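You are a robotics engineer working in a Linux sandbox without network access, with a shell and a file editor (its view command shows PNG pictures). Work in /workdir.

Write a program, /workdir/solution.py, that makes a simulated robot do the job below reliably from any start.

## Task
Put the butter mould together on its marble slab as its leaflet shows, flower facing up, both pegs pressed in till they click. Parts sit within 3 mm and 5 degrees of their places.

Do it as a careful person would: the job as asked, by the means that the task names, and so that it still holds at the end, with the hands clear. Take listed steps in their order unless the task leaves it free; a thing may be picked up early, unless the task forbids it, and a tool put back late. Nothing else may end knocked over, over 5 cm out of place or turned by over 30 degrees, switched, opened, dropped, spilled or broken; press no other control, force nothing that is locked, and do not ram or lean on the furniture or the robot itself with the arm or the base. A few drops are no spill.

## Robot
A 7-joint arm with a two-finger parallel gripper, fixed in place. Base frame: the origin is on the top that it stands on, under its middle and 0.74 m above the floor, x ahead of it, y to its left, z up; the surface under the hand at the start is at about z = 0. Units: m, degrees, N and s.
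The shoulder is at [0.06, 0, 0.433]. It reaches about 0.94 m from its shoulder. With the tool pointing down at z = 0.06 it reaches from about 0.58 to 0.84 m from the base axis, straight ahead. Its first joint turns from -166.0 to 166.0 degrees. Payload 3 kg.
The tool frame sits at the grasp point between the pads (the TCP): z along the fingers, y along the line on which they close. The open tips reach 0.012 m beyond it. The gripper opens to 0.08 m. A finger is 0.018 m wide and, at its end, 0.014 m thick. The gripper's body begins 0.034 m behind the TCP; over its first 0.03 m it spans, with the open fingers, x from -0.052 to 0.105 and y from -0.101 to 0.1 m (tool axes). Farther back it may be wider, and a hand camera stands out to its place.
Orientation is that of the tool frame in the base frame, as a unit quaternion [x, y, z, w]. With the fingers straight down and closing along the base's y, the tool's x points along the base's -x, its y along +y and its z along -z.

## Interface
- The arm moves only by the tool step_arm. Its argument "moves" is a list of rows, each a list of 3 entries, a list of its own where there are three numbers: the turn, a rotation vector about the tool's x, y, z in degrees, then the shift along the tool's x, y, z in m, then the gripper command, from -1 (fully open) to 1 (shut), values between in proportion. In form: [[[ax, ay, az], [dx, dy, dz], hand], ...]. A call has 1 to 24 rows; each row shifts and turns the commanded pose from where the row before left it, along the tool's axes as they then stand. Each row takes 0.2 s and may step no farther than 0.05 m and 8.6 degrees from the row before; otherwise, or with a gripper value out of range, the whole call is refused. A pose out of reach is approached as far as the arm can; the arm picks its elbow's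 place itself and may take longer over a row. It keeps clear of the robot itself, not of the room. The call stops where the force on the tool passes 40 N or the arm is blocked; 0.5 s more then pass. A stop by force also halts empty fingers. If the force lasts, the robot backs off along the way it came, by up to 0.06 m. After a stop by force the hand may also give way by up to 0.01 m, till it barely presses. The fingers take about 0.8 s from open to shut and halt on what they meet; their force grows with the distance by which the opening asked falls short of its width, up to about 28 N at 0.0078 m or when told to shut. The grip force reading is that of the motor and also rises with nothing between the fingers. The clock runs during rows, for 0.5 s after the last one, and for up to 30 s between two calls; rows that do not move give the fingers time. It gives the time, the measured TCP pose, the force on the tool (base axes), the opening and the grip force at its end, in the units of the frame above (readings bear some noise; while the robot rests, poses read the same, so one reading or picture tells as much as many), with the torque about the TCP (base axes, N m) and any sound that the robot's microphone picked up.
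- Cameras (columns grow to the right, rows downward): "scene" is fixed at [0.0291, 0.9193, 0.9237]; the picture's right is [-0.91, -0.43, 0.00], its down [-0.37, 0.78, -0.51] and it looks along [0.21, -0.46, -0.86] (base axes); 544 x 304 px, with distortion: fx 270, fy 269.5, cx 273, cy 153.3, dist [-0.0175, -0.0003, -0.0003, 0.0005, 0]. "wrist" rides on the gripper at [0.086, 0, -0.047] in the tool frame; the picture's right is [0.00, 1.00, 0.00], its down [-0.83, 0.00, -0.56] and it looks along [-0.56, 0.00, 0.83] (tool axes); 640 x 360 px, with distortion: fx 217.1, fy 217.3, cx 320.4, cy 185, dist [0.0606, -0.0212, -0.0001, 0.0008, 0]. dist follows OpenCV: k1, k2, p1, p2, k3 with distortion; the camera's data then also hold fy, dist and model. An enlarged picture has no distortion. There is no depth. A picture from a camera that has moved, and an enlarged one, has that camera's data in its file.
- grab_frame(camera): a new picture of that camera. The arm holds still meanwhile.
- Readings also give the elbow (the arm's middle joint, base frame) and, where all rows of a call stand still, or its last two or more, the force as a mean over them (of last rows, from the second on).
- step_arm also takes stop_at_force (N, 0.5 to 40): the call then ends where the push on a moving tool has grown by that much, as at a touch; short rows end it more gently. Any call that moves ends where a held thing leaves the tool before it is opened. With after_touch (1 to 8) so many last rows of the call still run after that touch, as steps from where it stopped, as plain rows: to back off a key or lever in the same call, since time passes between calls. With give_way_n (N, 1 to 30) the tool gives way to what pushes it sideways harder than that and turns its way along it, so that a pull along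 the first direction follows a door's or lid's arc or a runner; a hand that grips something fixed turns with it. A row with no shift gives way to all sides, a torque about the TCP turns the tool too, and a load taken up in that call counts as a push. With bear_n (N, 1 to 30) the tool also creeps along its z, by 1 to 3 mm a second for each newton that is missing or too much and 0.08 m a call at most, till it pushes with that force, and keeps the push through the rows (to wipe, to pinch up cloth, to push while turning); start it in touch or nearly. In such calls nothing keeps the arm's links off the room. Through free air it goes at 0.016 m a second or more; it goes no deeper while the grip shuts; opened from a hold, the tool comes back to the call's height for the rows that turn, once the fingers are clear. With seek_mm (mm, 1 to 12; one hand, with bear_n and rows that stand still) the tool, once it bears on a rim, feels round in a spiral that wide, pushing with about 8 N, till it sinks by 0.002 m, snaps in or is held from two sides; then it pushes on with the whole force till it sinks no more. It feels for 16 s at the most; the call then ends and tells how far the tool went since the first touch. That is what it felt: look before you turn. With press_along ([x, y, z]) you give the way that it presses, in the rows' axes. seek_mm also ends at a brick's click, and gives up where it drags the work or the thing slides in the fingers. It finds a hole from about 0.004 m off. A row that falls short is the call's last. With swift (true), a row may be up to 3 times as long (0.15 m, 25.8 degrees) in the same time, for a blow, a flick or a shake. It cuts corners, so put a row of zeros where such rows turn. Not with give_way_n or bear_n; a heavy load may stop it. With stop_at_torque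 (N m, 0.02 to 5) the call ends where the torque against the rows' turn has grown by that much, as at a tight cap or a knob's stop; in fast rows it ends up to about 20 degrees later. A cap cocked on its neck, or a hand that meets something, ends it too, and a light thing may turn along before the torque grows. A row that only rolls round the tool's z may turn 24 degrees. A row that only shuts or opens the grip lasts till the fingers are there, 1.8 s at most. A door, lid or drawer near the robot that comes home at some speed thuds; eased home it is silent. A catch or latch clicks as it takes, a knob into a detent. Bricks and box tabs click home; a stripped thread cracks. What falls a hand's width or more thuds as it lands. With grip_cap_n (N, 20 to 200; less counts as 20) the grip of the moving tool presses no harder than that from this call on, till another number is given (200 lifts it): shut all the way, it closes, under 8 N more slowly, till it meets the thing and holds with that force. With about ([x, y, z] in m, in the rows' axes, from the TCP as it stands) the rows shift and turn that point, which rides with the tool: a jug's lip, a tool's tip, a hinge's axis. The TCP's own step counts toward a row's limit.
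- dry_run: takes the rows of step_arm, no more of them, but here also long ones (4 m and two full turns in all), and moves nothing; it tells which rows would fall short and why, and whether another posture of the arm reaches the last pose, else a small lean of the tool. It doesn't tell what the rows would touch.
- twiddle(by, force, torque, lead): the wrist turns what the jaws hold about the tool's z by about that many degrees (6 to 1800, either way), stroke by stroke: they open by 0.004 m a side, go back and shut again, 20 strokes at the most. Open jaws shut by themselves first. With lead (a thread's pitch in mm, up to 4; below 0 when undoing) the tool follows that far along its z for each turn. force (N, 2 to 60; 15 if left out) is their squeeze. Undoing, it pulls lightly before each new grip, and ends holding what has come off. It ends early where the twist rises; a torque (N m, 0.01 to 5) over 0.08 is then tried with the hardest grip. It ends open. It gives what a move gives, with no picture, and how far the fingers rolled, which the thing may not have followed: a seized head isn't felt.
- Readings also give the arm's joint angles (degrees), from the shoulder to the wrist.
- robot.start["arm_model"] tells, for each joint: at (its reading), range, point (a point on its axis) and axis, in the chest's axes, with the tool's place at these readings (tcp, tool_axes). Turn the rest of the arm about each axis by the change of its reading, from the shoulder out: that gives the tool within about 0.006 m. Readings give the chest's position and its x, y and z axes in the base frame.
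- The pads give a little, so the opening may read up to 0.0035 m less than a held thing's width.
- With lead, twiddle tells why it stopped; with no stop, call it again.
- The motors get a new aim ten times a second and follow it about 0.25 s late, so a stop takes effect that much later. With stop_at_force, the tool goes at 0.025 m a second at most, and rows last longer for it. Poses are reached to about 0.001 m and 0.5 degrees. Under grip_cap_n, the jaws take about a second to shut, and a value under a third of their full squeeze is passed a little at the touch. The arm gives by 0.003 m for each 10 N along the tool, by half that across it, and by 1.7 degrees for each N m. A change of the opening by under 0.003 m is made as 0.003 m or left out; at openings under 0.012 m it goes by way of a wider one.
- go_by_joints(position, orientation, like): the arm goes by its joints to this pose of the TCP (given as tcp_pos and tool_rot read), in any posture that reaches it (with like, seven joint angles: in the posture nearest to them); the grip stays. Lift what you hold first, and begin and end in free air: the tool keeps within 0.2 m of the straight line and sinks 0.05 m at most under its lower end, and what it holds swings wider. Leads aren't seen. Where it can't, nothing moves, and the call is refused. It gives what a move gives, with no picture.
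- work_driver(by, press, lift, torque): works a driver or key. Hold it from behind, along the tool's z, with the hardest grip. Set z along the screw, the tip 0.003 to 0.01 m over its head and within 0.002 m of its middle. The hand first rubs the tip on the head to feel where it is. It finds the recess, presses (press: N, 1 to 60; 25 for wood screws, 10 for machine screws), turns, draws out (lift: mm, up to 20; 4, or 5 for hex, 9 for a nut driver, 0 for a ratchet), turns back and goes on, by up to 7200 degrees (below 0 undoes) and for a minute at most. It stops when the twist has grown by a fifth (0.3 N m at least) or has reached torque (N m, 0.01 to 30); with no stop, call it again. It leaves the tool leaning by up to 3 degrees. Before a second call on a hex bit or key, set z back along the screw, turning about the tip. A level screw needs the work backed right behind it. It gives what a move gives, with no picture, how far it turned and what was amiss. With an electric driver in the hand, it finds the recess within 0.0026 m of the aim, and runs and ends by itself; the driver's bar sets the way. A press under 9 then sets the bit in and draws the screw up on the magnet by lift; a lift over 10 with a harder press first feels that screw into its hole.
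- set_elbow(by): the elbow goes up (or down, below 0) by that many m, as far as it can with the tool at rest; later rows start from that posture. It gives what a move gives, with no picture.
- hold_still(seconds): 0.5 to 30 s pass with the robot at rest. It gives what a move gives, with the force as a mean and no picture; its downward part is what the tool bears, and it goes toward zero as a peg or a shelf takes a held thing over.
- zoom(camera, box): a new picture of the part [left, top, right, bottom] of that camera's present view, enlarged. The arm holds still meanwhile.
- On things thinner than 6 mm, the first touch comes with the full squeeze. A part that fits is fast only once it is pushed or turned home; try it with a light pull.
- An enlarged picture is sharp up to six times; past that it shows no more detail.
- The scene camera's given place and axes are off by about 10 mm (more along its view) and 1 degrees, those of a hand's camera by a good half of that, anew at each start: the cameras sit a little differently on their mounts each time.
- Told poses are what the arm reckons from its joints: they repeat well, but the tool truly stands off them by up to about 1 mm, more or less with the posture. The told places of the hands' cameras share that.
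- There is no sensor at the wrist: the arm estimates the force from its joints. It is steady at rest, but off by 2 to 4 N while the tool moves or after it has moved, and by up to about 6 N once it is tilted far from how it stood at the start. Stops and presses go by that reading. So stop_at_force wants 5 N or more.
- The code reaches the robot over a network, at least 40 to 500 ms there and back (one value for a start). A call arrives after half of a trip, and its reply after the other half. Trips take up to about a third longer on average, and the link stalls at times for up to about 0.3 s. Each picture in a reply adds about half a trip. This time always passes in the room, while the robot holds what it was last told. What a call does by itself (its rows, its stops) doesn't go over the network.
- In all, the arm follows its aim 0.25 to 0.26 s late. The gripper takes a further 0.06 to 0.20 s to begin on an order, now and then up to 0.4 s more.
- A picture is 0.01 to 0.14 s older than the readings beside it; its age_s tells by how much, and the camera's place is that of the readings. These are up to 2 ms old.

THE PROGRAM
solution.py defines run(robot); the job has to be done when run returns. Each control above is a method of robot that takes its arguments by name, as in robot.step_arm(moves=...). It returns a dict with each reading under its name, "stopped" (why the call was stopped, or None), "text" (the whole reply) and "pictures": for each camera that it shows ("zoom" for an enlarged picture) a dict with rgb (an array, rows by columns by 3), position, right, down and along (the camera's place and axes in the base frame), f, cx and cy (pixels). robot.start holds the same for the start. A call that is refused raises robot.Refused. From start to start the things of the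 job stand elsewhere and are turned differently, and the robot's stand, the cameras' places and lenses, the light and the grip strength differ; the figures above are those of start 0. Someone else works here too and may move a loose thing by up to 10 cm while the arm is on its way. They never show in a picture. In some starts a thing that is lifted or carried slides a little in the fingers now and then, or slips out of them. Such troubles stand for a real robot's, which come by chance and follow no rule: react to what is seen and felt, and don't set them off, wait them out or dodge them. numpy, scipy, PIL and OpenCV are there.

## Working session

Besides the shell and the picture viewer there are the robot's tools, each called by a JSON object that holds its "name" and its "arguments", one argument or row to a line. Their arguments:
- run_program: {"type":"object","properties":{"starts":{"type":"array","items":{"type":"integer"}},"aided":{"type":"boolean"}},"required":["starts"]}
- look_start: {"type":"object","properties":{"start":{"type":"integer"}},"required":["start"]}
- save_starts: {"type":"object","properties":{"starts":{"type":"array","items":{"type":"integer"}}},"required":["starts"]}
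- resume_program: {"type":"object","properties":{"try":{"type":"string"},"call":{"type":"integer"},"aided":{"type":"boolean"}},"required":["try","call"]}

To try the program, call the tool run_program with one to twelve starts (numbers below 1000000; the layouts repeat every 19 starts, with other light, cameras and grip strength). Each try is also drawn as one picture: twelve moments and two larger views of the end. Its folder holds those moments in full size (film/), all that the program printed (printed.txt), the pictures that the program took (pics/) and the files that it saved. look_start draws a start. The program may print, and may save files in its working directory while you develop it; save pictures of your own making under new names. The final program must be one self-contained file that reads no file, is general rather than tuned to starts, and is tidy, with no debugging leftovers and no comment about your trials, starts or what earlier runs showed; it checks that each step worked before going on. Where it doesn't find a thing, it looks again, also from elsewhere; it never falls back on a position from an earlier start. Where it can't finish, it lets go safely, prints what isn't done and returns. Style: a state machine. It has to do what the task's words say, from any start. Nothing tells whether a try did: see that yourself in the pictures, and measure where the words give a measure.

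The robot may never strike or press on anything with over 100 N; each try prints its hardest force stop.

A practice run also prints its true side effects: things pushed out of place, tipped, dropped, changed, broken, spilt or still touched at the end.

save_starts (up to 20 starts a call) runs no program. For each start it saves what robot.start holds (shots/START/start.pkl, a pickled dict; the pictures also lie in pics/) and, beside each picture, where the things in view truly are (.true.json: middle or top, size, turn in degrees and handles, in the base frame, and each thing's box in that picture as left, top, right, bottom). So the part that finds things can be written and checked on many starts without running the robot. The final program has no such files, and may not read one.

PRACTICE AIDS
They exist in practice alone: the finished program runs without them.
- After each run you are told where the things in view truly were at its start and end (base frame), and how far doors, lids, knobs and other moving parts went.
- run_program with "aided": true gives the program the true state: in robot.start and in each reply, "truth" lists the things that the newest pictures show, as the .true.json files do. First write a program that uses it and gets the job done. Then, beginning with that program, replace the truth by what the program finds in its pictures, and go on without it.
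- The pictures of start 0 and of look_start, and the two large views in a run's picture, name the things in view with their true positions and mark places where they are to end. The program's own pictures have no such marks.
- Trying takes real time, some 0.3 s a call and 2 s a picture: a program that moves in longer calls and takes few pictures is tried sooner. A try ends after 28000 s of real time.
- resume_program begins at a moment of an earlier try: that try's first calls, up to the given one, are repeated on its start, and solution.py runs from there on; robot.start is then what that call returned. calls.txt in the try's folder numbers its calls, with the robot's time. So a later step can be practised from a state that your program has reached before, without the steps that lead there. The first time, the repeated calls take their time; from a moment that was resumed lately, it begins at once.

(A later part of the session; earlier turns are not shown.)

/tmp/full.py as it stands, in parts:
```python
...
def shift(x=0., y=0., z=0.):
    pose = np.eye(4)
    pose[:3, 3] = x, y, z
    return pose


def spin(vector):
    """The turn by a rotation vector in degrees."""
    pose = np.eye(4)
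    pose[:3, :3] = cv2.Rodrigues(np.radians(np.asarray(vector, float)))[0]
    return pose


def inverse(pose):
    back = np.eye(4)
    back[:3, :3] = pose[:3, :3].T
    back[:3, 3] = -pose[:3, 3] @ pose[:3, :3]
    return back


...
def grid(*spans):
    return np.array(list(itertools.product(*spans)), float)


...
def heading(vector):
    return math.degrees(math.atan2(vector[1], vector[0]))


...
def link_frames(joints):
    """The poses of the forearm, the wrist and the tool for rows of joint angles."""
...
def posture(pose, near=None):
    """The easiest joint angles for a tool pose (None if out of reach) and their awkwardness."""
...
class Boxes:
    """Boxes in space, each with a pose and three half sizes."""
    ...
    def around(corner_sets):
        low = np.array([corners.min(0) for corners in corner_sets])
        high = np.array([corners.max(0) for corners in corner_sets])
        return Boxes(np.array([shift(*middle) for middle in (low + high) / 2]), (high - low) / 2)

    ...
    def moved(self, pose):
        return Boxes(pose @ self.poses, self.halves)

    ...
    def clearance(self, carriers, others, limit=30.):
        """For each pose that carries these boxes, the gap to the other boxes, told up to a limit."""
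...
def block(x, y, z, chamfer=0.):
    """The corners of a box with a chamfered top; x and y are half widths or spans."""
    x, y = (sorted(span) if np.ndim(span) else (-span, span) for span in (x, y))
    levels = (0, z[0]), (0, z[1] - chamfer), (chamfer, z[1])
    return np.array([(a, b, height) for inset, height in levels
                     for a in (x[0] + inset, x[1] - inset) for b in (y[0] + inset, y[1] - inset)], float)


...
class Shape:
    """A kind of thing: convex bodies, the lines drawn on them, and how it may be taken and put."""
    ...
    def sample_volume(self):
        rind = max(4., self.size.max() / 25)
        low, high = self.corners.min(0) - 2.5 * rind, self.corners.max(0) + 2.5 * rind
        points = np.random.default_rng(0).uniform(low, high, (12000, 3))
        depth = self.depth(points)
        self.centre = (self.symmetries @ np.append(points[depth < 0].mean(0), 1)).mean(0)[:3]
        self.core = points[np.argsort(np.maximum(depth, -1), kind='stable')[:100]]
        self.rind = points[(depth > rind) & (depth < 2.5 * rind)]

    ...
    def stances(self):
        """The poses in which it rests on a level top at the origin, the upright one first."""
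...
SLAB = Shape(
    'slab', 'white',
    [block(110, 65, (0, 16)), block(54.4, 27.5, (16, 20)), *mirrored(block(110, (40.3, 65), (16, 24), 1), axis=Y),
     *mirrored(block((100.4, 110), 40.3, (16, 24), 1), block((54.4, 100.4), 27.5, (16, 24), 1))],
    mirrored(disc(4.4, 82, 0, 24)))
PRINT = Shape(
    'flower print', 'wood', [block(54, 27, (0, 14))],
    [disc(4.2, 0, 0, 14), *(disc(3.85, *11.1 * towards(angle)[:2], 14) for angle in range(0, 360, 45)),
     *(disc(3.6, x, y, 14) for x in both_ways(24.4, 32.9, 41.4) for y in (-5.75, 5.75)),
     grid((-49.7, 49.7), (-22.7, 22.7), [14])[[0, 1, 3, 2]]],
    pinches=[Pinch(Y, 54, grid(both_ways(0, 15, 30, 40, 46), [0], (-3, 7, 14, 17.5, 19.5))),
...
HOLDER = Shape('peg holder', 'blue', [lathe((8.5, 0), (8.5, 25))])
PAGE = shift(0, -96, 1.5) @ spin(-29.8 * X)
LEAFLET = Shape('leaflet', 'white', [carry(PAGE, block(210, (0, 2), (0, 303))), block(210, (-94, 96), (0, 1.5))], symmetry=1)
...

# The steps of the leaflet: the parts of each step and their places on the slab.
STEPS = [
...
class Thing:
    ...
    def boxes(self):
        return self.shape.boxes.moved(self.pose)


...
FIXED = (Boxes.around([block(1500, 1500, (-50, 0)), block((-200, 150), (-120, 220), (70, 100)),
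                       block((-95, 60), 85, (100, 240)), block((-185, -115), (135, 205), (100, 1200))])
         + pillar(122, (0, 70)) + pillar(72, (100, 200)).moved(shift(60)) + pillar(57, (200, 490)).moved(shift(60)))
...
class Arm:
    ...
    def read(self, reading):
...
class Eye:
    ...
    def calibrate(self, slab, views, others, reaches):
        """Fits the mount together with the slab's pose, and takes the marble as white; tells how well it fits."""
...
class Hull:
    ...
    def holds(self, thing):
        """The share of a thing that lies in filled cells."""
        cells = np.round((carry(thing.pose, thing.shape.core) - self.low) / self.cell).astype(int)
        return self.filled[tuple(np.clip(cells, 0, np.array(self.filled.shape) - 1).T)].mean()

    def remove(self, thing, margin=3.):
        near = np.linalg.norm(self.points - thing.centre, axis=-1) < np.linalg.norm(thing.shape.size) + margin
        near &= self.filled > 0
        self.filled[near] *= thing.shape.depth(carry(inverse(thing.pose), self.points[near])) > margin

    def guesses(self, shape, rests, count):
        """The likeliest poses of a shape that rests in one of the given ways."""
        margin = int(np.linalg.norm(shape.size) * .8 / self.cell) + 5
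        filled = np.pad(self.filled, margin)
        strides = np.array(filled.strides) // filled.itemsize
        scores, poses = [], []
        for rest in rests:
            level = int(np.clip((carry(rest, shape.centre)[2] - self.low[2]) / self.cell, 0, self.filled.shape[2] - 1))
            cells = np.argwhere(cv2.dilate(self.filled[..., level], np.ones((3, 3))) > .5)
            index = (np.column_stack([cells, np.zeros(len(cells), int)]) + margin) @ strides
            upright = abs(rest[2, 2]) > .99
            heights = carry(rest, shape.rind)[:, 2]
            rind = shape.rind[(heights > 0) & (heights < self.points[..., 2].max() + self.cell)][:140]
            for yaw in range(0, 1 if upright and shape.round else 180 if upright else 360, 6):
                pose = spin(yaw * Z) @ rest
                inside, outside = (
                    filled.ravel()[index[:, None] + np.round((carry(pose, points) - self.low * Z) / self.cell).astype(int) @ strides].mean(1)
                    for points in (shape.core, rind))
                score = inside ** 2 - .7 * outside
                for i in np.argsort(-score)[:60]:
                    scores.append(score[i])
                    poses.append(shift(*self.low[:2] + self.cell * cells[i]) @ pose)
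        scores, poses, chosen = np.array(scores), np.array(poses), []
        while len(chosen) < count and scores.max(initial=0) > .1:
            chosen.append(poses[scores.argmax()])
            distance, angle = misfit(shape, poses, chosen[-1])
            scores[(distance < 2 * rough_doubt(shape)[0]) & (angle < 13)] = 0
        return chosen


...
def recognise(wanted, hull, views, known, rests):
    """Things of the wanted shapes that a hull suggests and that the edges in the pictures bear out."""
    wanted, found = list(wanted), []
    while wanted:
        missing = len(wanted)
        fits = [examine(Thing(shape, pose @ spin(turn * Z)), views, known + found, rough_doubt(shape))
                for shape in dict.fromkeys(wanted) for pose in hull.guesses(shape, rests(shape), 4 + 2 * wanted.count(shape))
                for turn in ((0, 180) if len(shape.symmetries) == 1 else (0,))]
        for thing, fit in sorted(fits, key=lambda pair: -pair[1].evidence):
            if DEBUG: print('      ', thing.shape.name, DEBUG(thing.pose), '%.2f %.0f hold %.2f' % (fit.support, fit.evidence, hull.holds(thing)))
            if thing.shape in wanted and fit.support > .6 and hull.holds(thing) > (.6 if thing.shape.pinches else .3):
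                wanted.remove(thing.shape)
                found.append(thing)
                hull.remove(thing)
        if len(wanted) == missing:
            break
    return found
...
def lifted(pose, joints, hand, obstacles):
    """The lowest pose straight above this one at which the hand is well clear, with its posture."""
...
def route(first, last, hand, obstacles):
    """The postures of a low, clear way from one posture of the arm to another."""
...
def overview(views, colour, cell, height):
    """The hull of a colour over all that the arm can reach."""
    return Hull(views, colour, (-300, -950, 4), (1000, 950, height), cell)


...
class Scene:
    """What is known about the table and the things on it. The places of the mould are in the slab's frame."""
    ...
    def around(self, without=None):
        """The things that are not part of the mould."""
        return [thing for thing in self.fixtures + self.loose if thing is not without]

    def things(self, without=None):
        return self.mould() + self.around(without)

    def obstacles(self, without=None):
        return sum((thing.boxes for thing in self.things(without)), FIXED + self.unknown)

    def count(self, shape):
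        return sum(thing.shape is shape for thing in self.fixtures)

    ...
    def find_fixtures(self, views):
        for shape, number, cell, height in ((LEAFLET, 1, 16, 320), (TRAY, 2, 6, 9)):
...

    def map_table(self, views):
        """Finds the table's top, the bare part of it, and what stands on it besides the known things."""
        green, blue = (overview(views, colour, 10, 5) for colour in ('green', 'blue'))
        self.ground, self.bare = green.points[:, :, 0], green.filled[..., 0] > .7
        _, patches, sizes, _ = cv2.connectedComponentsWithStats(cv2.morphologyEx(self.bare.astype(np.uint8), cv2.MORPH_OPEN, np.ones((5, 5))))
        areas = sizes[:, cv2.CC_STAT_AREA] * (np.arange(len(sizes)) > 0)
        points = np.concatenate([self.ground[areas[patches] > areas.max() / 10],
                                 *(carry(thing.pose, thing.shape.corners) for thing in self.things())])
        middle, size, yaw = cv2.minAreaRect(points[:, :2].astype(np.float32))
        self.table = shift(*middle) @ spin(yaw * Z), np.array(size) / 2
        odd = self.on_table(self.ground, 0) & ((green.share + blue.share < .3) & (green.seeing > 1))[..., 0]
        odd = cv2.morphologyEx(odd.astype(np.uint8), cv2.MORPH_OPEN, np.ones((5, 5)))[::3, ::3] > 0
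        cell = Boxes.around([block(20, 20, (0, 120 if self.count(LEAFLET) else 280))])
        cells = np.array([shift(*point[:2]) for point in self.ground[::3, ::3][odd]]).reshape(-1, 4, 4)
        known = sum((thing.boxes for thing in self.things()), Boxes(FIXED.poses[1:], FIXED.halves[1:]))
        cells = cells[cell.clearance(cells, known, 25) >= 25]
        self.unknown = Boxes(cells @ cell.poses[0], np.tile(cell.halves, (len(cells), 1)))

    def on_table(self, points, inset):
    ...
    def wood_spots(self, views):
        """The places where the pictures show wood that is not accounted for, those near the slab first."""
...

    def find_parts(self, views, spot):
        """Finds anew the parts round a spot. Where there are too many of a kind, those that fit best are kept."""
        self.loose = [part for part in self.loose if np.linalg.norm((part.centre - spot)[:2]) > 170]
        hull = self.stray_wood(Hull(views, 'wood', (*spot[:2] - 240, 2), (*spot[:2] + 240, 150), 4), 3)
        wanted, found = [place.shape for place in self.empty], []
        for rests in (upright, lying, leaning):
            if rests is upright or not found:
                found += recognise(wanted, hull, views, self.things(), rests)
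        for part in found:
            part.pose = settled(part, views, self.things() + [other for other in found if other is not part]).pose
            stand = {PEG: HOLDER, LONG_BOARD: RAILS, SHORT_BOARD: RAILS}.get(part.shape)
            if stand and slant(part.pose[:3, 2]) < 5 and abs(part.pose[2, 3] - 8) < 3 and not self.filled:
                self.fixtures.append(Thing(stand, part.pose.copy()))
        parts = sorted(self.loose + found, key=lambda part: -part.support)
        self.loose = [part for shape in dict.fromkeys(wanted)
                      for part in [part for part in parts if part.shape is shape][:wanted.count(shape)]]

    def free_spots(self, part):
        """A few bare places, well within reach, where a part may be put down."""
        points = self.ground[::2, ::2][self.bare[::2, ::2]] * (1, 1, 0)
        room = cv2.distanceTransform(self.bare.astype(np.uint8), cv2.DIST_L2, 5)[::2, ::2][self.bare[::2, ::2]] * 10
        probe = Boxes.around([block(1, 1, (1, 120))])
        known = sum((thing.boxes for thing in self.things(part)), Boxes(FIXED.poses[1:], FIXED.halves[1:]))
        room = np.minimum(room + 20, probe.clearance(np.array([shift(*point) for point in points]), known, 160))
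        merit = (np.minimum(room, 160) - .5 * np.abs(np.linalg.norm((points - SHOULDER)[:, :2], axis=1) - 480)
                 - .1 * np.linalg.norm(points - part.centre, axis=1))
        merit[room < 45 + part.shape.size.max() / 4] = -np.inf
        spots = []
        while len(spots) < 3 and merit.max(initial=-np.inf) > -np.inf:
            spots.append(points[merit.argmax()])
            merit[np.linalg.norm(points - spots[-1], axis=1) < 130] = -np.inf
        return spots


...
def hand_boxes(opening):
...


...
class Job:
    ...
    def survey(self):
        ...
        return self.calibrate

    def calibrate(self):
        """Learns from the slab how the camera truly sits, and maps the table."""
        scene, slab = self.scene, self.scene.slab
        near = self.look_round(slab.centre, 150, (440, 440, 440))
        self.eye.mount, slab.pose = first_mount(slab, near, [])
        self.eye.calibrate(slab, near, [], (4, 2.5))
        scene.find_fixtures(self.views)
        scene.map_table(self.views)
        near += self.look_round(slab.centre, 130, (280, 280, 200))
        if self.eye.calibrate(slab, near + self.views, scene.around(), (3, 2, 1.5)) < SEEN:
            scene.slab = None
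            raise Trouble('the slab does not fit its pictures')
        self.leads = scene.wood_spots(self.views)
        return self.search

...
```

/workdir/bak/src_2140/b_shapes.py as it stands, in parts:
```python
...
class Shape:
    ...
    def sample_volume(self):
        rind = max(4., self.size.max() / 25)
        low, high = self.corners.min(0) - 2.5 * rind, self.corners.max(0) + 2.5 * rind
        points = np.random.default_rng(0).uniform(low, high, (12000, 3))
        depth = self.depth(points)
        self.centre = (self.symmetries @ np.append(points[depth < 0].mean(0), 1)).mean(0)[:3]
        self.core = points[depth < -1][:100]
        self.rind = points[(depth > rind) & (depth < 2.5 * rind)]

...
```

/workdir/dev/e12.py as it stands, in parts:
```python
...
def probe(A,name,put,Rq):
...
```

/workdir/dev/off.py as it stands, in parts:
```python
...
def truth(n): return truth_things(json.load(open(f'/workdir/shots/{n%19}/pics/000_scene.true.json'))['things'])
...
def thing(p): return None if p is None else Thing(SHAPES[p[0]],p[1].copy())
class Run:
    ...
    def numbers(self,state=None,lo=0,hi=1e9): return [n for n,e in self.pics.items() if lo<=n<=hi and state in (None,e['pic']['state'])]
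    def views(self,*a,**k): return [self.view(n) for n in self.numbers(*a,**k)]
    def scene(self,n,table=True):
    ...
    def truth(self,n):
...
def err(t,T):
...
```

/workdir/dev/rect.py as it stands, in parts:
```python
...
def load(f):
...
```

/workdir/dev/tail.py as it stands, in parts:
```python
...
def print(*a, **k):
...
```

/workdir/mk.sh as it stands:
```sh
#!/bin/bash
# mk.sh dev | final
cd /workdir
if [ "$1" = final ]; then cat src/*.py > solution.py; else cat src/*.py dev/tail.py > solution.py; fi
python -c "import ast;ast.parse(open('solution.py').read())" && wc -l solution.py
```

```bash
cd /workdir/dev; cat > u3.py <<'E'
from off import *
import full
M=pickle.load(open('/tmp/mounts.pkl','rb'));D=[]
for d,n in (('019_start0',0),('018_start3',3),('019_start4',4),('019_start7',7),('019_start14',14)):
    S=survey('../runs/'+d);T=truth(n);V=[v for tag,v in S if tag=='sweep'];e=V[0].eye;e.mount=M[d]
    slab=[t for t in T if t.shape is SLAB][0];sv=[v for tag,v in S if tag=='slab'];e.calibrate(slab,sv,[],(2,1.5));D.append((n,V,V+sv[:3],T,slab))
R=Run('021_start6');sc=R.scene(R.numbers('search')[0]);D.append((6,R.views('survey')[:7],R.views('survey')[:7]+R.views('calibrate')[:3],truth(6),sc.slab))
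wedge=Shape('w','white',[np.concatenate([grid((-210,210),(-96,96),[0]),grid((-210,210),[55],[263])])],symmetry=1)
for n,V,A,T,slab in D:
    L=[t for t in T if t.shape is LEAFLET][0]
    for vs in (V,A):
        H=overview(vs,'white',16,320);H.remove(slab)
        for sh in (LEAFLET,wedge):
            G=H.guesses(sh,[sh.stances[0],spin(180*Z)@sh.stances[0]],6)
            print(n,len(vs),sh.name[:1],' '.join('%d,%d/%d'%(*(inverse(L.pose)@g)[:2,3],heading((inverse(L.pose)@g)[:3,0])) for g in G))
E
python u3.py
```

```text
0 6 l 48,119/-81 59,105/-63 32,54/-15 75,154/-69 83,91/-33 110,-4/-141
0 6 w -12,118/-93 12,-12/-3 34,140/-105 -35,-15/-3 3,-28/14 28,86/-141
0 9 l 48,119/-81 59,105/-63 32,54/-15 75,154/-69 86,100/-105 -30,34/-15
0 9 w -12,118/-93 12,-12/-3 34,138/-99 3,-28/14 -35,-15/-3 28,86/-141
3 6 l 29,94/180 75,96/180 46,43/-162 10,25/180 120,99/180 -15,91/180
3 6 w 27,113/180 5,-4/17 -30,99/-174 10,5/0 -19,39/17 23,78/162
3 9 l 29,94/180 75,96/180 46,43/-162 10,25/180 120,99/180 -15,91/180
3 9 w 27,113/180 1,-5/5 6,18/23 -30,99/-174 23,78/162 9,22/180
4 6 l 89,99/178 157,101/178 115,82/-164 33,87/178 13,-1/-176 82,49/-158
4 6 w -12,-6/178 61,105/154 8,106/178 19,33/-8 21,26/33 110,119/178
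4 9 l 89,99/178 157,101/178 115,82/-164 33,87/178 70,58/-164 24,-13/-176
4 9 w -12,-6/178 61,105/154 21,26/33 8,106/178 19,33/-8 110,119/178
7 6 l 23,93/180 103,93/180 -2,20/-6 20,10/168 -24,93/180 -15,56/150
7 6 w -14,37/17 8,-4/180 -2,-11/5 -15,89/-156 -7,107/180 16,74/156
7 9 l 23,93/180 103,93/180 20,10/168 -2,20/-6 -28,25/162 -24,93/180
7 9 w -2,-11/5 -14,37/17 16,74/156 -15,89/-156 -7,107/180 -5,11/174
14 6 l 91,93/180 8,10/168 94,82/-162 44,78/-174 0,17/5 -3,62/-174
14 6 w -19,-4/180 1,-27/5 -13,42/162 28,-4/180 22,89/150 -75,58/156
14 9 l 91,93/180 8,10/168 94,82/-162 44,78/-174 -14,20/-6 -3,62/-174
14 9 w -3,-4/180 1,-27/5 -13,42/162 38,89/150 -75,58/156 -84,20/-12
6 7 l 19,-16/-179 -9,-4/-143 -23,23/-161 31,-22/163 -28,-12/-179 6,-13/0
6 7 w 3,28/-173 8,-25/6 -29,0/-179 22,-4/169 55,24/175 -12,76/-161
6 10 l 19,-16/-179 7,8/-149 31,-22/163 -28,-12/-179 6,-13/0 80,84/-65
6 10 w 3,28/-173 8,-25/6 -29,0/-179 22,-4/169 83,6/-179 -12,76/-161
```

```bash
cd /workdir; python - <<'E'
s=open('src/b_shapes.py').read()
a=s.index("PAGE = shift"); b=s.index("# The steps of")
s=s[:a]+'''LEAFLET = Shape('leaflet', 'white', [np.concatenate([grid((-210, 210), (-96, 96), [0]), grid((-210, 210), [55], [264])])], symmetry=1)
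LEAFLET.boxes = (Boxes.around([block(212, 4, (0, 305))]).moved(shift(y=-96) @ spin(-29.8 * X))
                 + Boxes.around([block(210, (0, 96), (0, 160))]))

'''+s[b:]
s=s.replace("self.core = points[np.argsort(np.maximum(depth, -1), kind='stable')[:100]]","self.core = points[depth < -1][:100]")
open('src/b_shapes.py','w').write(s)
s=open('src/d_vision_find.py').read()
s=s.replace("range(0, 1 if upright and shape.round else 180 if upright else 360, 6)","range(0, 360 // min(len(shape.symmetries), 2 if upright else 1) if not (upright and shape.round) else 1, 6)")
s=s.replace("            for yaw in range(0, 360 // min(len(shape.symmetries), 2 if upright else 1) if not (upright and shape.round) else 1, 6):",
"            for yaw in range(0, 360 if not upright or shape is LEAFLET else 1 if shape.round else 180, 6):")
s=s.replace("""            if thing.shape in wanted and fit.support > .6 and hull.holds(thing) > (.6 if thing.shape.pinches else .3):""",
"""            support, share = (.6, .6) if thing.shape.pinches else (.5, .3)
            if thing.shape in wanted and fit.support > support and hull.holds(thing) > share:""")
open('src/d_vision_find.py','w').write(s)
s=open('src/f_scene.py').read()
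s=s.replace('''        cell = Boxes.around([block(20, 20, (0, 120 if self.count(LEAFLET) else 280))])
        cells = np.array([shift(*point[:2]) for point in self.ground[::3, ::3][odd]]).reshape(-1, 4, 4)
        known = sum((thing.boxes for thing in self.things()), Boxes(FIXED.poses[1:], FIXED.halves[1:]))
        cells = cells[cell.clearance(cells, known, 25) >= 25]
        self.unknown = Boxes(cells @ cell.poses[0], np.tile(cell.halves, (len(cells), 1)))
''','''        height = 120 if self.count(LEAFLET) else 280
        cells = np.array([shift(x, y, height / 2) for x, y, _ in self.ground[::3, ::3][odd]]).reshape(-1, 4, 4)
        self.unknown = Boxes(cells, np.tile((20, 20, height / 2), (len(cells), 1)))
        self.explain()

    def room_at(self, points, without=None):
        """How far places on the table are from the known things and the robot's stand."""
        known = sum((thing.boxes for thing in self.things(without)), Boxes(FIXED.poses[1:], FIXED.halves[1:]))
        posts = np.array([shift(*point[:2]) for point in points]).reshape(-1, 4, 4)
        return Boxes.around([block(1, 1, (1, 120))]).clearance(posts, known, 160)

    def explain(self):
        """Drops those unknown obstacles that have turned out to be known things."""
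        still = self.room_at(self.unknown.poses[:, :3, 3]) > 45
        self.unknown = Boxes(self.unknown.poses[still], self.unknown.halves[still])
''')
s=s.replace('''        probe = Boxes.around([block(1, 1, (1, 120))])
        known = sum((thing.boxes for thing in self.things(part)), Boxes(FIXED.poses[1:], FIXED.halves[1:]))
        room = np.minimum(room + 20, probe.clearance(np.array([shift(*point) for point in points]), known, 160))
''','''        room = np.minimum(room + 20, self.room_at(points, part))
''')
s=s.replace("merit = (np.minimum(room, 160) - .5","merit = (room - .5")
s=s.replace('''[:wanted.count(shape)]]
''','''[:wanted.count(shape)]]
        self.explain()
''')
open('src/f_scene.py','w').write(s)
s=open('src/h_job.py').read()
s=s.replace("scene.find_fixtures(self.views)\n        scene.map_table(self.views)","scene.find_fixtures(self.views + near)\n        scene.map_table(self.views)")
open('src/h_job.py','w').write(s)
E
cd dev; cat > u3.py <<'E'
from off import *
import full
M=pickle.load(open('/tmp/mounts.pkl','rb'));D=[]
for d,n in (('019_start0',0),('018_start3',3),('019_start4',4),('019_start7',7),('019_start14',14)):
    S=survey('../runs/'+d);T=truth(n);V=[v for tag,v in S if tag=='sweep'];e=V[0].eye;e.mount=M[d]
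    slab=[t for t in T if t.shape is SLAB][0];sv=[v for tag,v in S if tag=='slab'];e.calibrate(slab,sv,[],(2,1.5));D.append((n,V,V+sv[:3],T,slab))
R=Run('021_start6');sc=R.scene(R.numbers('search')[0]);D.append((6,R.views('survey')[:7],R.views('survey')[:7]+R.views('calibrate')[:3],truth(6),sc.slab))
for n,V,A,T,slab in D:
    sc=Scene();sc.slab=slab;t0=time.time();sc.find_fixtures(A);sc.map_table(V)
    print(n,round(time.time()-t0),[(t.shape.name,err(t,T),round(float(t.support),2)) for t in sc.fixtures],len(sc.unknown.poses),*sc.wood_spots(V))
E
python u3.py
```

```text
0 11 [('leaflet', '2.5/0.1', 0.79), ('tray', '0.7/0.4', 0.81), ('tray', '526.0/7.0', 0.76)] 152 [300 260  34] [300 760  34] [-100  610   34] [770 170  34] [ 350 -160   34]
3 16 [('leaflet', '2.7/0.4', 0.89), ('tray', '528.6/0.4', 0.74), ('tray', '9.1/0.2', 0.65)] 70 [ 180 -240   34] [560 100  34] [110 190  34] [840  80  34]
4 14 [('leaflet', '2.8/0.1', 0.8), ('tray', '2.4/0.2', 0.68), ('tray', '484.5/86.7', 0.61)] 68 [540  90  34] [ 180 -230   34] [110 170  34] [830  80  34]
7 14 [('leaflet', '4.0/0.2', 0.91), ('tray', '537.5/2.9', 0.7), ('tray', '1.8/0.4', 0.71)] 61 [290 -70  34] [310 470  34] [530 640  34]
14 16 [('leaflet', '3.6/0.2', 0.83), ('tray', '507.2/11.7', 0.54), ('tray', '1.2/0.3', 0.63)] 51 [290  80  34] [320 540  34] [520 710  34] [-30 830  34]
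6 14 [('leaflet', '3.9/0.2', 0.93), ('tray', '0.9/0.1', 0.76), ('tray', '513.8/0.6', 0.69)] 33 [300 250  34] [320 760  34] [ 50 -90  34]
```

```bash
cd /workdir; ./mk.sh dev
```

```text
1769 solution.py
```

{"name": "run_program", "arguments": {
  "starts": [7],
  "aided": true
}}

```text
start 7: the program ran to its end; ended at 272 s after 148 calls; force stops 0; side effects: bm print is still touched; picture: runs/022_start7/film.png
truly, at the start (base frame, m): grooved marble slab middle [0.329, 0.185, 0.012], turned 90.0 degrees; long mould board middle [0.3, 0.461, 0.047], turned -93.0 degrees; short mould board middle [0.243, 0.519, 0.043], turned -93.0 degrees; walnut yoke middle [0.28, -0.12, 0.022], turned -90.0 degrees; long mould board middle [0.36, 0.458, 0.047], turned 87.0 degrees; short mould board middle [0.237, 0.409, 0.043], turned -93.0 degrees; walnut yoke middle [0.28, -0.17, 0.022], turned -90.0 degrees; carved flower print middle [0.26, -0.023, 0.015], turned -90.0 degrees; butter plunger middle [0.399, -0.033, 0.054], turned 92.0 degrees; boxwood peg middle [0.37, -0.12, 0.06], turned 180.0 degrees; boxwood peg middle [0.37, -0.17, 0.06], turned 180.0 degrees; butter mould leaflet middle [0.54, 0.18, 0.133], turned -90.0 degrees; mould board rack middle [0.3, 0.461, 0.009], turned -93.0 degrees
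truly, at the end (base frame, m): grooved marble slab middle [0.329, 0.185, 0.012], turned 90.0 degrees; long mould board middle [0.3, 0.461, 0.047], turned -93.0 degrees; short mould board middle [0.243, 0.519, 0.043], turned -93.0 degrees; walnut yoke middle [0.28, -0.12, 0.022], turned -90.0 degrees; long mould board middle [0.36, 0.458, 0.047], turned 87.0 degrees; short mould board middle [0.237, 0.409, 0.043], turned -93.0 degrees; walnut yoke middle [0.28, -0.17, 0.022], turned -90.0 degrees; carved flower print middle [0.26, -0.023, 0.085], turned -90.0 degrees; butter plunger middle [0.399, -0.033, 0.054], turned 92.0 degrees; boxwood peg middle [0.37, -0.17, 0.06], turned 180.0 degrees; mould parts board middle [0.31, -0.075, 0.017], turned -90.0 degrees; butter mould leaflet middle [0.54, 0.18, 0.133], turned -90.0 degrees; teal swim shorts middle [0.545, -0.271, 0.031], its own corners (two of the hem, then the upper outer ends) [[0.502, -0.239, 0.001], [0.531, -0.351, 0.001], [0.578, -0.313, 0.004], [0.599, -0.278, 0.001]], the middle of its top edge [0.655, -0.294, 0.02], 24% lying open
bring: it found no way there; nothing moved
bring: it found no way there; nothing moved
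bring: it found no way there; nothing moved
bring: it found no way there; nothing moved
bring: it found no way there; nothing moved
bring: it found no way there; nothing moved
bring: it found no way there; nothing moved
ion.py", line 1689, in call
    if time.time() - T0 > LIMIT: raise SystemError('out of real time')
                                 ^^^^^^^^^^^^^^^^^^^^^^^^^^^^^^^^^^^^^
SystemError: out of real time

calls 149 sim 271.4 real 900 cpu 60 setbacks 7
```

```bash
cd /workdir; cat runs/022_start7/log.txt | cut -c1-220
```

```text
SURVEY #0 t=0 real=0
      slab 330.5 179.5 2.0 yaw 90.5 tilt 0.1 [err [ 1.5 -5.5  2. ] 0 truetilt 0]
   (survey took 6 s cpu)
CALIBRATE #37 t=52 real=172
      slab 329.5 183.1 0.1 yaw 90.1 tilt 0.0 [err [ 0.5 -1.9  0.1] 0 truetilt 0]
      leaflet 539.4 177.5 3.0 yaw -90.2 tilt 0.2 [err [-0.3 -2.1  2. ] -0 truetilt 0]
      tray 301.1 459.4 0.1 yaw 86.5 tilt 0.2 [err [ 1.1 -1.6 -4.9] -0 truetilt 0]
      tray 309.0 -76.5 0.2 yaw 89.7 tilt 0.1 [err [ -1.   -1.5 -12.8] -0 truetilt 0]
   mount [-2.5  0.9 -0.8] [-0.23, 0.6, 0.34] cast [-0.05000000074505806, 0.0, 0.019999999552965164] unknown 67 leads [280 -60  34] [320 470  34] [ -60 -110   34] [530 640  34]
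   (calibrate took 14 s cpu)
SEARCH #78 t=132 real=408
      flower print 259.9 -23.9 8.2 yaw 89.9 tilt 0.5 [err [ 0.  -0.9  0.2] -0 truetilt 0]
      yoke 279.7 -170.9 7.6 yaw -0.0 tilt 0.1 [err [-0.3 -0.9 -0.4] -0 truetilt 0]
      yoke 279.9 -121.0 7.7 yaw 0.0 tilt 0.3 [err [-0.1 -1.  -0.3] 0 truetilt 0]
      peg 369.7 -120.6 7.8 yaw 0.2 tilt 0.3 [err [-0.2 -0.8  0.3] 0 truetilt 0]
      peg 369.4 -170.9 7.8 yaw 1.2 tilt 0.3 [err [-0.3 -0.9  0.3] 0 truetilt 0]
      plunger 398.6 -34.0 7.7 yaw 91.7 tilt 0.3 [err [-0.1 -1.  -0.3] -0 truetilt 0]
   (search took 15 s cpu)
SEARCH #101 t=170 real=509
      flower print 259.9 -23.9 8.2 yaw 89.9 tilt 0.5 [err [ 0.  -0.9  0.2] -0 truetilt 0]
      long board 300.4 459.7 7.9 yaw 86.8 tilt 0.0 [err [ 0.5 -1.3 -0.1] -0 truetilt 0]
      long board 360.2 456.4 7.8 yaw -93.2 tilt 0.1 [err [ 0.2 -1.6 -0.2] -0 truetilt 0]
      short board 237.5 408.2 7.9 yaw 86.7 tilt 0.0 [err [ 0.5 -0.8 -0.1] -0 truetilt 0]
      short board 242.1 518.7 8.8 yaw 86.6 tilt 1.8 [err [ 0.1 -0.6  0.7] -0 truetilt 0]
      yoke 279.7 -170.9 7.6 yaw -0.0 tilt 0.1 [err [-0.3 -0.9 -0.4] -0 truetilt 0]
      yoke 279.9 -121.0 7.7 yaw 0.0 tilt 0.3 [err [-0.1 -1.  -0.3] 0 truetilt 0]
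      peg 369.7 -120.6 7.8 yaw 0.2 tilt 0.3 [err [-0.2 -0.8  0.3] 0 truetilt 0]
      peg 369.4 -170.9 7.8 yaw 1.2 tilt 0.3 [err [-0.3 -0.9  0.3] 0 truetilt 0]
      plunger 398.6 -34.0 7.7 yaw 91.7 tilt 0.3 [err [-0.1 -1.  -0.3] -0 truetilt 0]
   (search took 21 s cpu)
CHOOSE #122 t=217 real=697
   plan flower print cost 3.1 hold [ 0.   0.  19.5] tilt 10 w 54 drop 0 seat q [  9.  37.  -6. 155. 131.  19. -38.] [ 55.  36. -10. 155.  16.  -4. -60.]
APPROACH #122 t=217 real=697
      flower print 260.9 -24.1 8.4 yaw 89.9 tilt 0.3 [err [ 0.9 -1.1  0.4] -0 truetilt 0]
GRIP #130 t=250 real=796
   width 53.0 q [ 14.  37.  -9. 156. 130.  21. -36.]
BRING #134 t=259 real=828
   #136 go_by_joints REFUSED it found no way there; nothing moved
   !! bring: it found no way there; nothing moved
RECOVER #136 t=260 real=840
CHOOSE #136 t=260 real=840
   plan flower print cost 0.4 hold [ 0.   0.  19.5] tilt 10 w 54 drop 0 seat q [  4.  19.   0. 165. 116.  11. -22.] [ 55.  36. -10. 155.  16.  -4. -60.]
BRING #136 t=260 real=841
   #138 go_by_joints REFUSED it found no way there; nothing moved
   !! bring: it found no way there; nothing moved
RECOVER #138 t=262 real=850
CHOOSE #138 t=262 real=850
   plan flower print cost 0.4 hold [ 0.   0.  19.5] tilt 10 w 54 drop 0 seat q [  5.  19.  -0. 165. 116.  12. -22.] [ 55.  36. -10. 155.  16.  -4. -60.]
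BRING #138 t=262 real=851
   #140 go_by_joints REFUSED it found no way there; nothing moved
   !! bring: it found no way there; nothing moved
RECOVER #140 t=264 real=860
CHOOSE #140 t=264 real=860
   plan flower print cost 0.4 hold [ 0.   0.  19.5] tilt 10 w 54 drop 0 seat q [  5.  19.  -0. 165. 116.  12. -22.] [ 55.  36. -10. 155.  16.  -4. -60.]
BRING #140 t=264 real=860
   #142 go_by_joints REFUSED it found no way there; nothing moved
   !! bring: it found no way there; nothing moved
RECOVER #142 t=266 real=871
CHOOSE #142 t=266 real=871
   plan flower print cost 0.4 hold [ 0.   0.  19.5] tilt 10 w 54 drop 0 seat q [  5.  19.  -0. 165. 116.  12. -22.] [ 55.  36. -10. 155.  16.  -4. -60.]
BRING #142 t=266 real=871
   #144 go_by_joints REFUSED it found no way there; nothing moved
   !! bring: it found no way there; nothing moved
RECOVER #144 t=268 real=881
CHOOSE #144 t=268 real=881
   plan flower print cost 0.4 hold [ 0.   0.  19.5] tilt 10 w 54 drop 0 seat q [  5.  19.  -0. 165. 116.  12. -22.] [ 55.  36. -10. 155.  16.  -4. -60.]
BRING #144 t=268 real=881
   #146 go_by_joints REFUSED it found no way there; nothing moved
   !! bring: it found no way there; nothing moved
RECOVER #146 t=270 real=890
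CHOOSE #146 t=270 real=890
   plan flower print cost 0.4 hold [ 0.   0.  19.5] tilt 10 w 54 drop 0 seat q [  5.  19.  -0. 165. 116.  12. -22.] [ 55.  36. -10. 155.  16.  -4. -60.]
BRING #146 t=270 real=890
   #148 go_by_joints REFUSED it found no way there; nothing moved
   !! bring: it found no way there; nothing moved
RECOVER #148 t=271 real=900
CHOOSE #148 t=271 real=900
   plan flower print cost 0.4 hold [ 0.   0.  19.5] tilt 10 w 54 drop 0 seat q [  5.  19.  -0. 165. 116.  12. -22.] [ 55.  36. -10. 155.  16.  -4. -60.]
BRING #148 t=271 real=900
Traceback (most recent call last):
  File "solution.py", line 1763, in run
    SPY.job.run()
    ~~~~~~~~~~~^^
  File "solution.py", line 1383, in run
    state = state()
  File "solution.py", line 1731, in g
    r = f(self, *a, **k)
  File "solution.py", line 1550, in bring
    self.go(self.above_goal(goal.place.shape.hover - goal.drop + 15))
    ~~~~~~~^^^^^^^^^^^^^^^^^^^^^^^^^^^^^^^^^^^^^^^^^^^^^^^^^^^^^^^^^^
  File "solution.py", line 1406, in go
    arm.follow([lifted(arm.aim, arm.joints, hand, obstacles)[0]], 20)
    ~~~~~~~~~~^^^^^^^^^^^^^^^^^^^^^^^^^^^^^^^^^^^^^^^^^^^^^^^^^^^^^^^
  File "solution.py", line 520, in follow
    self.read(self.robot.step_arm(moves=rows[first:first + 24], **options))
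              ~~~~~~~~~~~~~~~~~~~^^^^^^^^^^^^^^^^^^^^^^^^^^^^^^^^^^^^^^^^^
  File "solution.py", line 1689, in call
    if time.time() - T0 > LIMIT: raise SystemError('out of real time')
                                 ^^^^^^^^^^^^^^^^^^^^^^^^^^^^^^^^^^^^^
SystemError: out of real time

cost {'step_arm': [52, 393, 139], 'go_by_joints': [48, 300, 104], 'hold_still': [20, 78, 28], 'grab_frame': [7, 19, 0], 'zoom': [13, 30, 0], 'dry_run': [1, 1, 0]}
```

```bash
cd /workdir/runs; for d in *; do s=$(stat -c %Y $d/solution.py); e=$(stat -c %Y $d/pics); f=$(stat -c %Y $d); echo "$d start $(date -d @$s +%H:%M:%S) pics+$((e-s)) end+$((f-s)) $(tail -1 $d/calls.txt) pics $(ls $d/pics/*.png | wc -l)"; done; ps aux --sort=-%cpu | head -5
```

```text
002_start4 start  pics+1798472095 end+1798472095  pics 2
003_start7 start 15:35:45 pics+18 end+31 6 5.3 s grab_frame pics 7
004_start6 start 15:38:01 pics+133 end+144 55 46.4 s zoom pics 32
005_start1 start 15:42:22 pics+52 end+63 24 18.1 s zoom pics 5
006_start6 start 15:45:53 pics+77 end+189 56 70.9 s go_by_joints pics 8
007_start6 start 15:53:44 pics+53 end+194 68 80.8 s step_arm pics 7
008_start6 start 16:07:09 pics+536 end+550 167 146.0 s zoom pics 56
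009_start6 start 16:19:09 pics+959 end+979 275 244.0 s zoom pics 54
010_start6 start 16:37:05 pics+486 end+505 254 229.8 s zoom pics 54
011_start6 start 16:46:08 pics+1370 end+1407 548 484.2 s zoom pics 90
012_start6 start 17:12:13 pics+803 end+844 126 166.5 s step_arm pics 5
013_start6 start 17:28:23 pics+1406 end+1434 298 316.9 s zoom pics 48
014_start6 start 17:53:23 pics+762 end+785 365 378.1 s zoom pics 6
015_start6 start 18:08:04 pics+1 end+459 172 208.9 s step_arm pics 2
016_start6 start 18:16:32 pics+1 end+3279 301 450.7 s step_arm pics 2
017_start6 start 19:18:48 pics+1 end+439 66 125.6 s step_arm pics 2
018_start0 start 19:44:44 pics+179 end+205 25 28.9 s grab_frame pics 8
018_start1 start 19:44:44 pics+185 end+210 25 30.4 s grab_frame pics 8
018_start3 start 19:44:44 pics+371 end+381 67 83.6 s zoom pics 18
018_start4 start 19:44:43 pics+149 end+173 25 23.2 s grab_frame pics 8
019_start0 start 19:52:56 pics+571 end+595 68 103.8 s zoom pics 18
019_start1 start 19:51:42 pics+346 end+373 36 52.1 s zoom pics 10
019_start13 start 19:52:50 pics+232 end+256 34 36.7 s zoom pics 10
019_start14 start 19:51:41 pics+703 end+718 70 120.1 s zoom pics 18
019_start18 start 19:51:41 pics+308 end+335 35 44.2 s zoom pics 10
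019_start4 start 19:52:52 pics+473 end+499 67 83.0 s zoom pics 18
019_start7 start 19:51:41 pics+677 end+700 68 114.2 s zoom pics 18
019_start9 start 19:52:38 pics+333 end+356 39 55.7 s zoom pics 11
020_start1 start 20:52:07 pics+174 end+186 44 70.0 s grab_frame pics 18
021_start6 start 21:20:48 pics+7113 end+7212 1451 2033.7 s go_by_joints pics 217
022_start7 start 23:40:33 pics+797 end+994 141 271.4 s step_arm pics 22
USER       PID %CPU %MEM    VSZ   RSS TTY      STAT START   TIME COMMAND
agent     5095 10.8  0.0   5880  3112 ?        S    23:57   0:00 bash /dev/fd/3
root      2994  0.3  0.0      0     0 ?        I    19:41   1:00 [kdamond.0]
root         1  0.3  0.3  65452 13432 ?        S<Ll 15:26   1:35 /process_api --firecracker-init --addr 0.0.0.0:2024 --max-ws-buffer-size 32768 --block-local-connections --log-vsock-port 5002 --control-vsock-port 5001 --listen-vsock-port 2024 --tcp-readiness-only --auth-requiredstat: cannot statx '002_start4/solution.py': No such file or directory
date: invalid date ‘@’
tail: cannot open '002_start4/calls.txt' for reading: No such file or directory
```

```bash
cd /workdir/dev; cat > u4.py <<'E'
from off import *
R=Run('022_start7');t=0
for e in R.log:
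    r=e['reply']
    if e['n']>36 and e['n']<80 or e['n']>120 and e['n']<138:
        print(e['n'],e['call'],'%.1f'%(r.get('t',t)-t),np.round(e['args'].get('like',[])).astype(int) if 0 else len(e['args'].get('moves',[])),np.round(r.get('joint angles',[])).astype(int),np.round(np.array(r.get('tcp_pos',[]))*1e3).astype(int))
    t=r.get('t',t)
n=R.numbers('approach')[-1];sc=R.scene(n);part=sc.loose[0];sc.loose.remove(part)
q=np.array([e for e in R.log if e['n']==135][0]['reply']['joint angles']);tool=link_frames(q[None])[2][0]
hold=inverse(part.pose)@shift(z=-70)@tool;hand=hand_boxes(54)+PRINT.boxes.moved(inverse(hold));goal=shift(z=35)@R.pics[n]['pic']['goal']@hold
last=lifted(goal,posture(goal)[0],hand,sc.obstacles())[1]
for j in route(q,last,hand,sc.obstacles()): print(j.round(),link_frames(j[None])[2][0][:3,3])
E
python u4.py
```

```text
37 grab_frame 0.0 0 [] []
38 step_arm 7.9 1 [-82  15  -2 100   0  89  -1] [ 116 -535  400]
39 go_by_joints 2.3 0 [-46   3 -10 115  -9  76 -38] [ 323 -440  416]
40 go_by_joints 2.3 0 [ -6  -9 -22 130 -19  63 -76] [ 466 -262  417]
41 go_by_joints 2.4 0 [  31  -21  -30  145  -28   50 -113] [505 -24 396]
42 go_by_joints 2.2 0 [  69  -33  -40  160  -37   36 -151] [394 217 360]
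43 step_arm 1.2 1 [  69  -33  -40  160  -37   36 -151] [394 217 360]
44 hold_still 1.4 0 [  69  -33  -40  160  -37   36 -151] [394 217 360]
45 zoom 0.0 0 [] []
46 step_arm 1.7 1 [  69  -33  -40  160  -37   36 -151] [394 217 360]
47 go_by_joints 2.1 0 [  61  -28  -26  156  -31   49 -112] [387 204 365]
48 go_by_joints 2.0 0 [ 53 -24 -12 152 -26  62 -73] [365 198 368]
49 go_by_joints 2.1 0 [ 45 -19   2 148 -20  75 -34] [331 198 368]
50 step_arm 1.2 1 [ 46 -19   2 148 -20  75 -34] [329 199 367]
51 hold_still 1.4 0 [ 46 -19   2 148 -20  75 -34] [329 199 367]
52 zoom 0.0 0 [] []
53 step_arm 1.7 1 [ 46 -19   2 148 -20  75 -34] [329 199 367]
54 go_by_joints 2.0 0 [ 32 -12   0 139   1  83   2] [347 188 368]
55 step_arm 1.2 1 [ 32 -12   1 140   2  82   2] [345 191 367]
56 hold_still 1.4 0 [ 32 -12   1 140   2  82   2] [345 191 367]
57 zoom 0.0 0 [] []
58 step_arm 14.2 1 [ 32 -12   1 140   2  82   2] [345 191 367]
59 go_by_joints 2.2 0 [ 33  -8  -3 147   1  60 -40] [374 183 294]
60 go_by_joints 2.1 0 [ 33  -3  -7 155   0  38 -83] [389 168 235]
61 go_by_joints 2.1 0 [  32    1   -8  163    0   16 -126] [391 147 195]
62 step_arm 1.3 1 [  32    1   -8  163    0   16 -126] [390 149 195]
63 hold_still 1.4 0 [  32    1   -8  163    0   16 -126] [390 149 195]
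64 zoom 0.0 0 [] []
65 step_arm 1.9 1 [  32    1   -8  163    0   16 -126] [390 149 195]
66 go_by_joints 1.9 0 [ 36   7  -1 164  25   8 -95] [355 173 160]
67 go_by_joints 1.8 0 [ 44  14   0 166  49   0 -64] [316 160 129]
68 step_arm 1.2 1 [ 44  14   1 166  49   0 -64] [315 161 129]
69 hold_still 1.4 0 [ 44  14   1 166  49   0 -64] [315 161 129]
70 zoom 0.0 0 [] []
71 step_arm 1.7 1 [ 44  14   1 166  49   0 -64] [315 161 129]
72 go_by_joints 2.1 0 [ 30  10  16 167  38   4 -22] [306 202 146]
73 go_by_joints 2.1 0 [ 18   5  30 166  32   8  16] [300 232 169]
74 go_by_joints 2.0 0 [ 23   1  26 167  22  11  57] [296 246 186]
75 go_by_joints 2.1 0 [ -8  -3  58 167  11  15  99] [294 245 195]
76 step_arm 1.2 1 [ -8  -4  57 167  11  15  99] [293 245 195]
77 hold_still 1.4 0 [ -8  -4  57 167  11  15  99] [293 245 195]
78 zoom 0.0 0 [] []
79 step_arm 2.7 1 [ -8  -4  57 167  11  15  99] [293 245 195]
121 hold_still 1.4 0 [ 52  -5   2 148   1  37 -37] [319 354 289]
122 zoom 0.0 0 [] []
123 step_arm 23.1 1 [ 52  -5   2 148   1  37 -37] [319 354 290]
124 step_arm 1.1 1 [ 52  -5   2 148   1  37 -37] [319 354 290]
125 go_by_joints 2.1 0 [ 42   4  -6 153  39  29 -32] [370 248 207]
126 go_by_joints 2.0 0 [ 23  12  -3 159  77  21 -27] [368  98 135]
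127 go_by_joints 2.0 0 [  7  21  -5 165 114  13 -21] [260 -36  91]
128 step_arm 1.2 1 [  8  20  -5 165 116  13 -23] [260 -34  93]
129 hold_still 1.4 0 [  8  21  -5 165 116  13 -23] [260 -34  92]
130 zoom 0.0 0 [] []
131 step_arm 2.3 1 [  8  21  -5 165 116  13 -23] [260 -34  92]
132 dry_run 0.0 1 [] []
133 step_arm 4.1 14 [ 14  37  -9 156 131  21 -36] [260 -23  27]
134 step_arm 2.1 1 [ 14  37  -9 156 130  21 -36] [260 -22  27]
135 step_arm 1.7 4 [  8  19  -2 166 116  12 -21] [260 -23  97]
137 step_arm 1.8 1 [  8  19  -2 166 116  12 -21] [260 -23  97]
[ 39.  -4. -39. 164. 132.  -9. -42.] [319.01 -77.9  206.92]
[ 71. -27. -77. 162. 147. -29. -64.] [259.97 -22.49 230.  ]
[ 62. -23. -57. 163. 107. -14. -58.] [396.81 -36.28 258.99]
[ 52. -18. -37. 164.  66.   1. -53.] [463.06  67.36 301.07]
[ 42. -14. -17. 164.  26.  17. -48.] [413.46 173.6  280.84]
[ 33. -10.   3. 165. -14.  32. -42.] [329.6  181.64 230.  ]
[ 56.  28. -16. 159.  -1.   2. -48.] [329.6  181.64  74.51]
```

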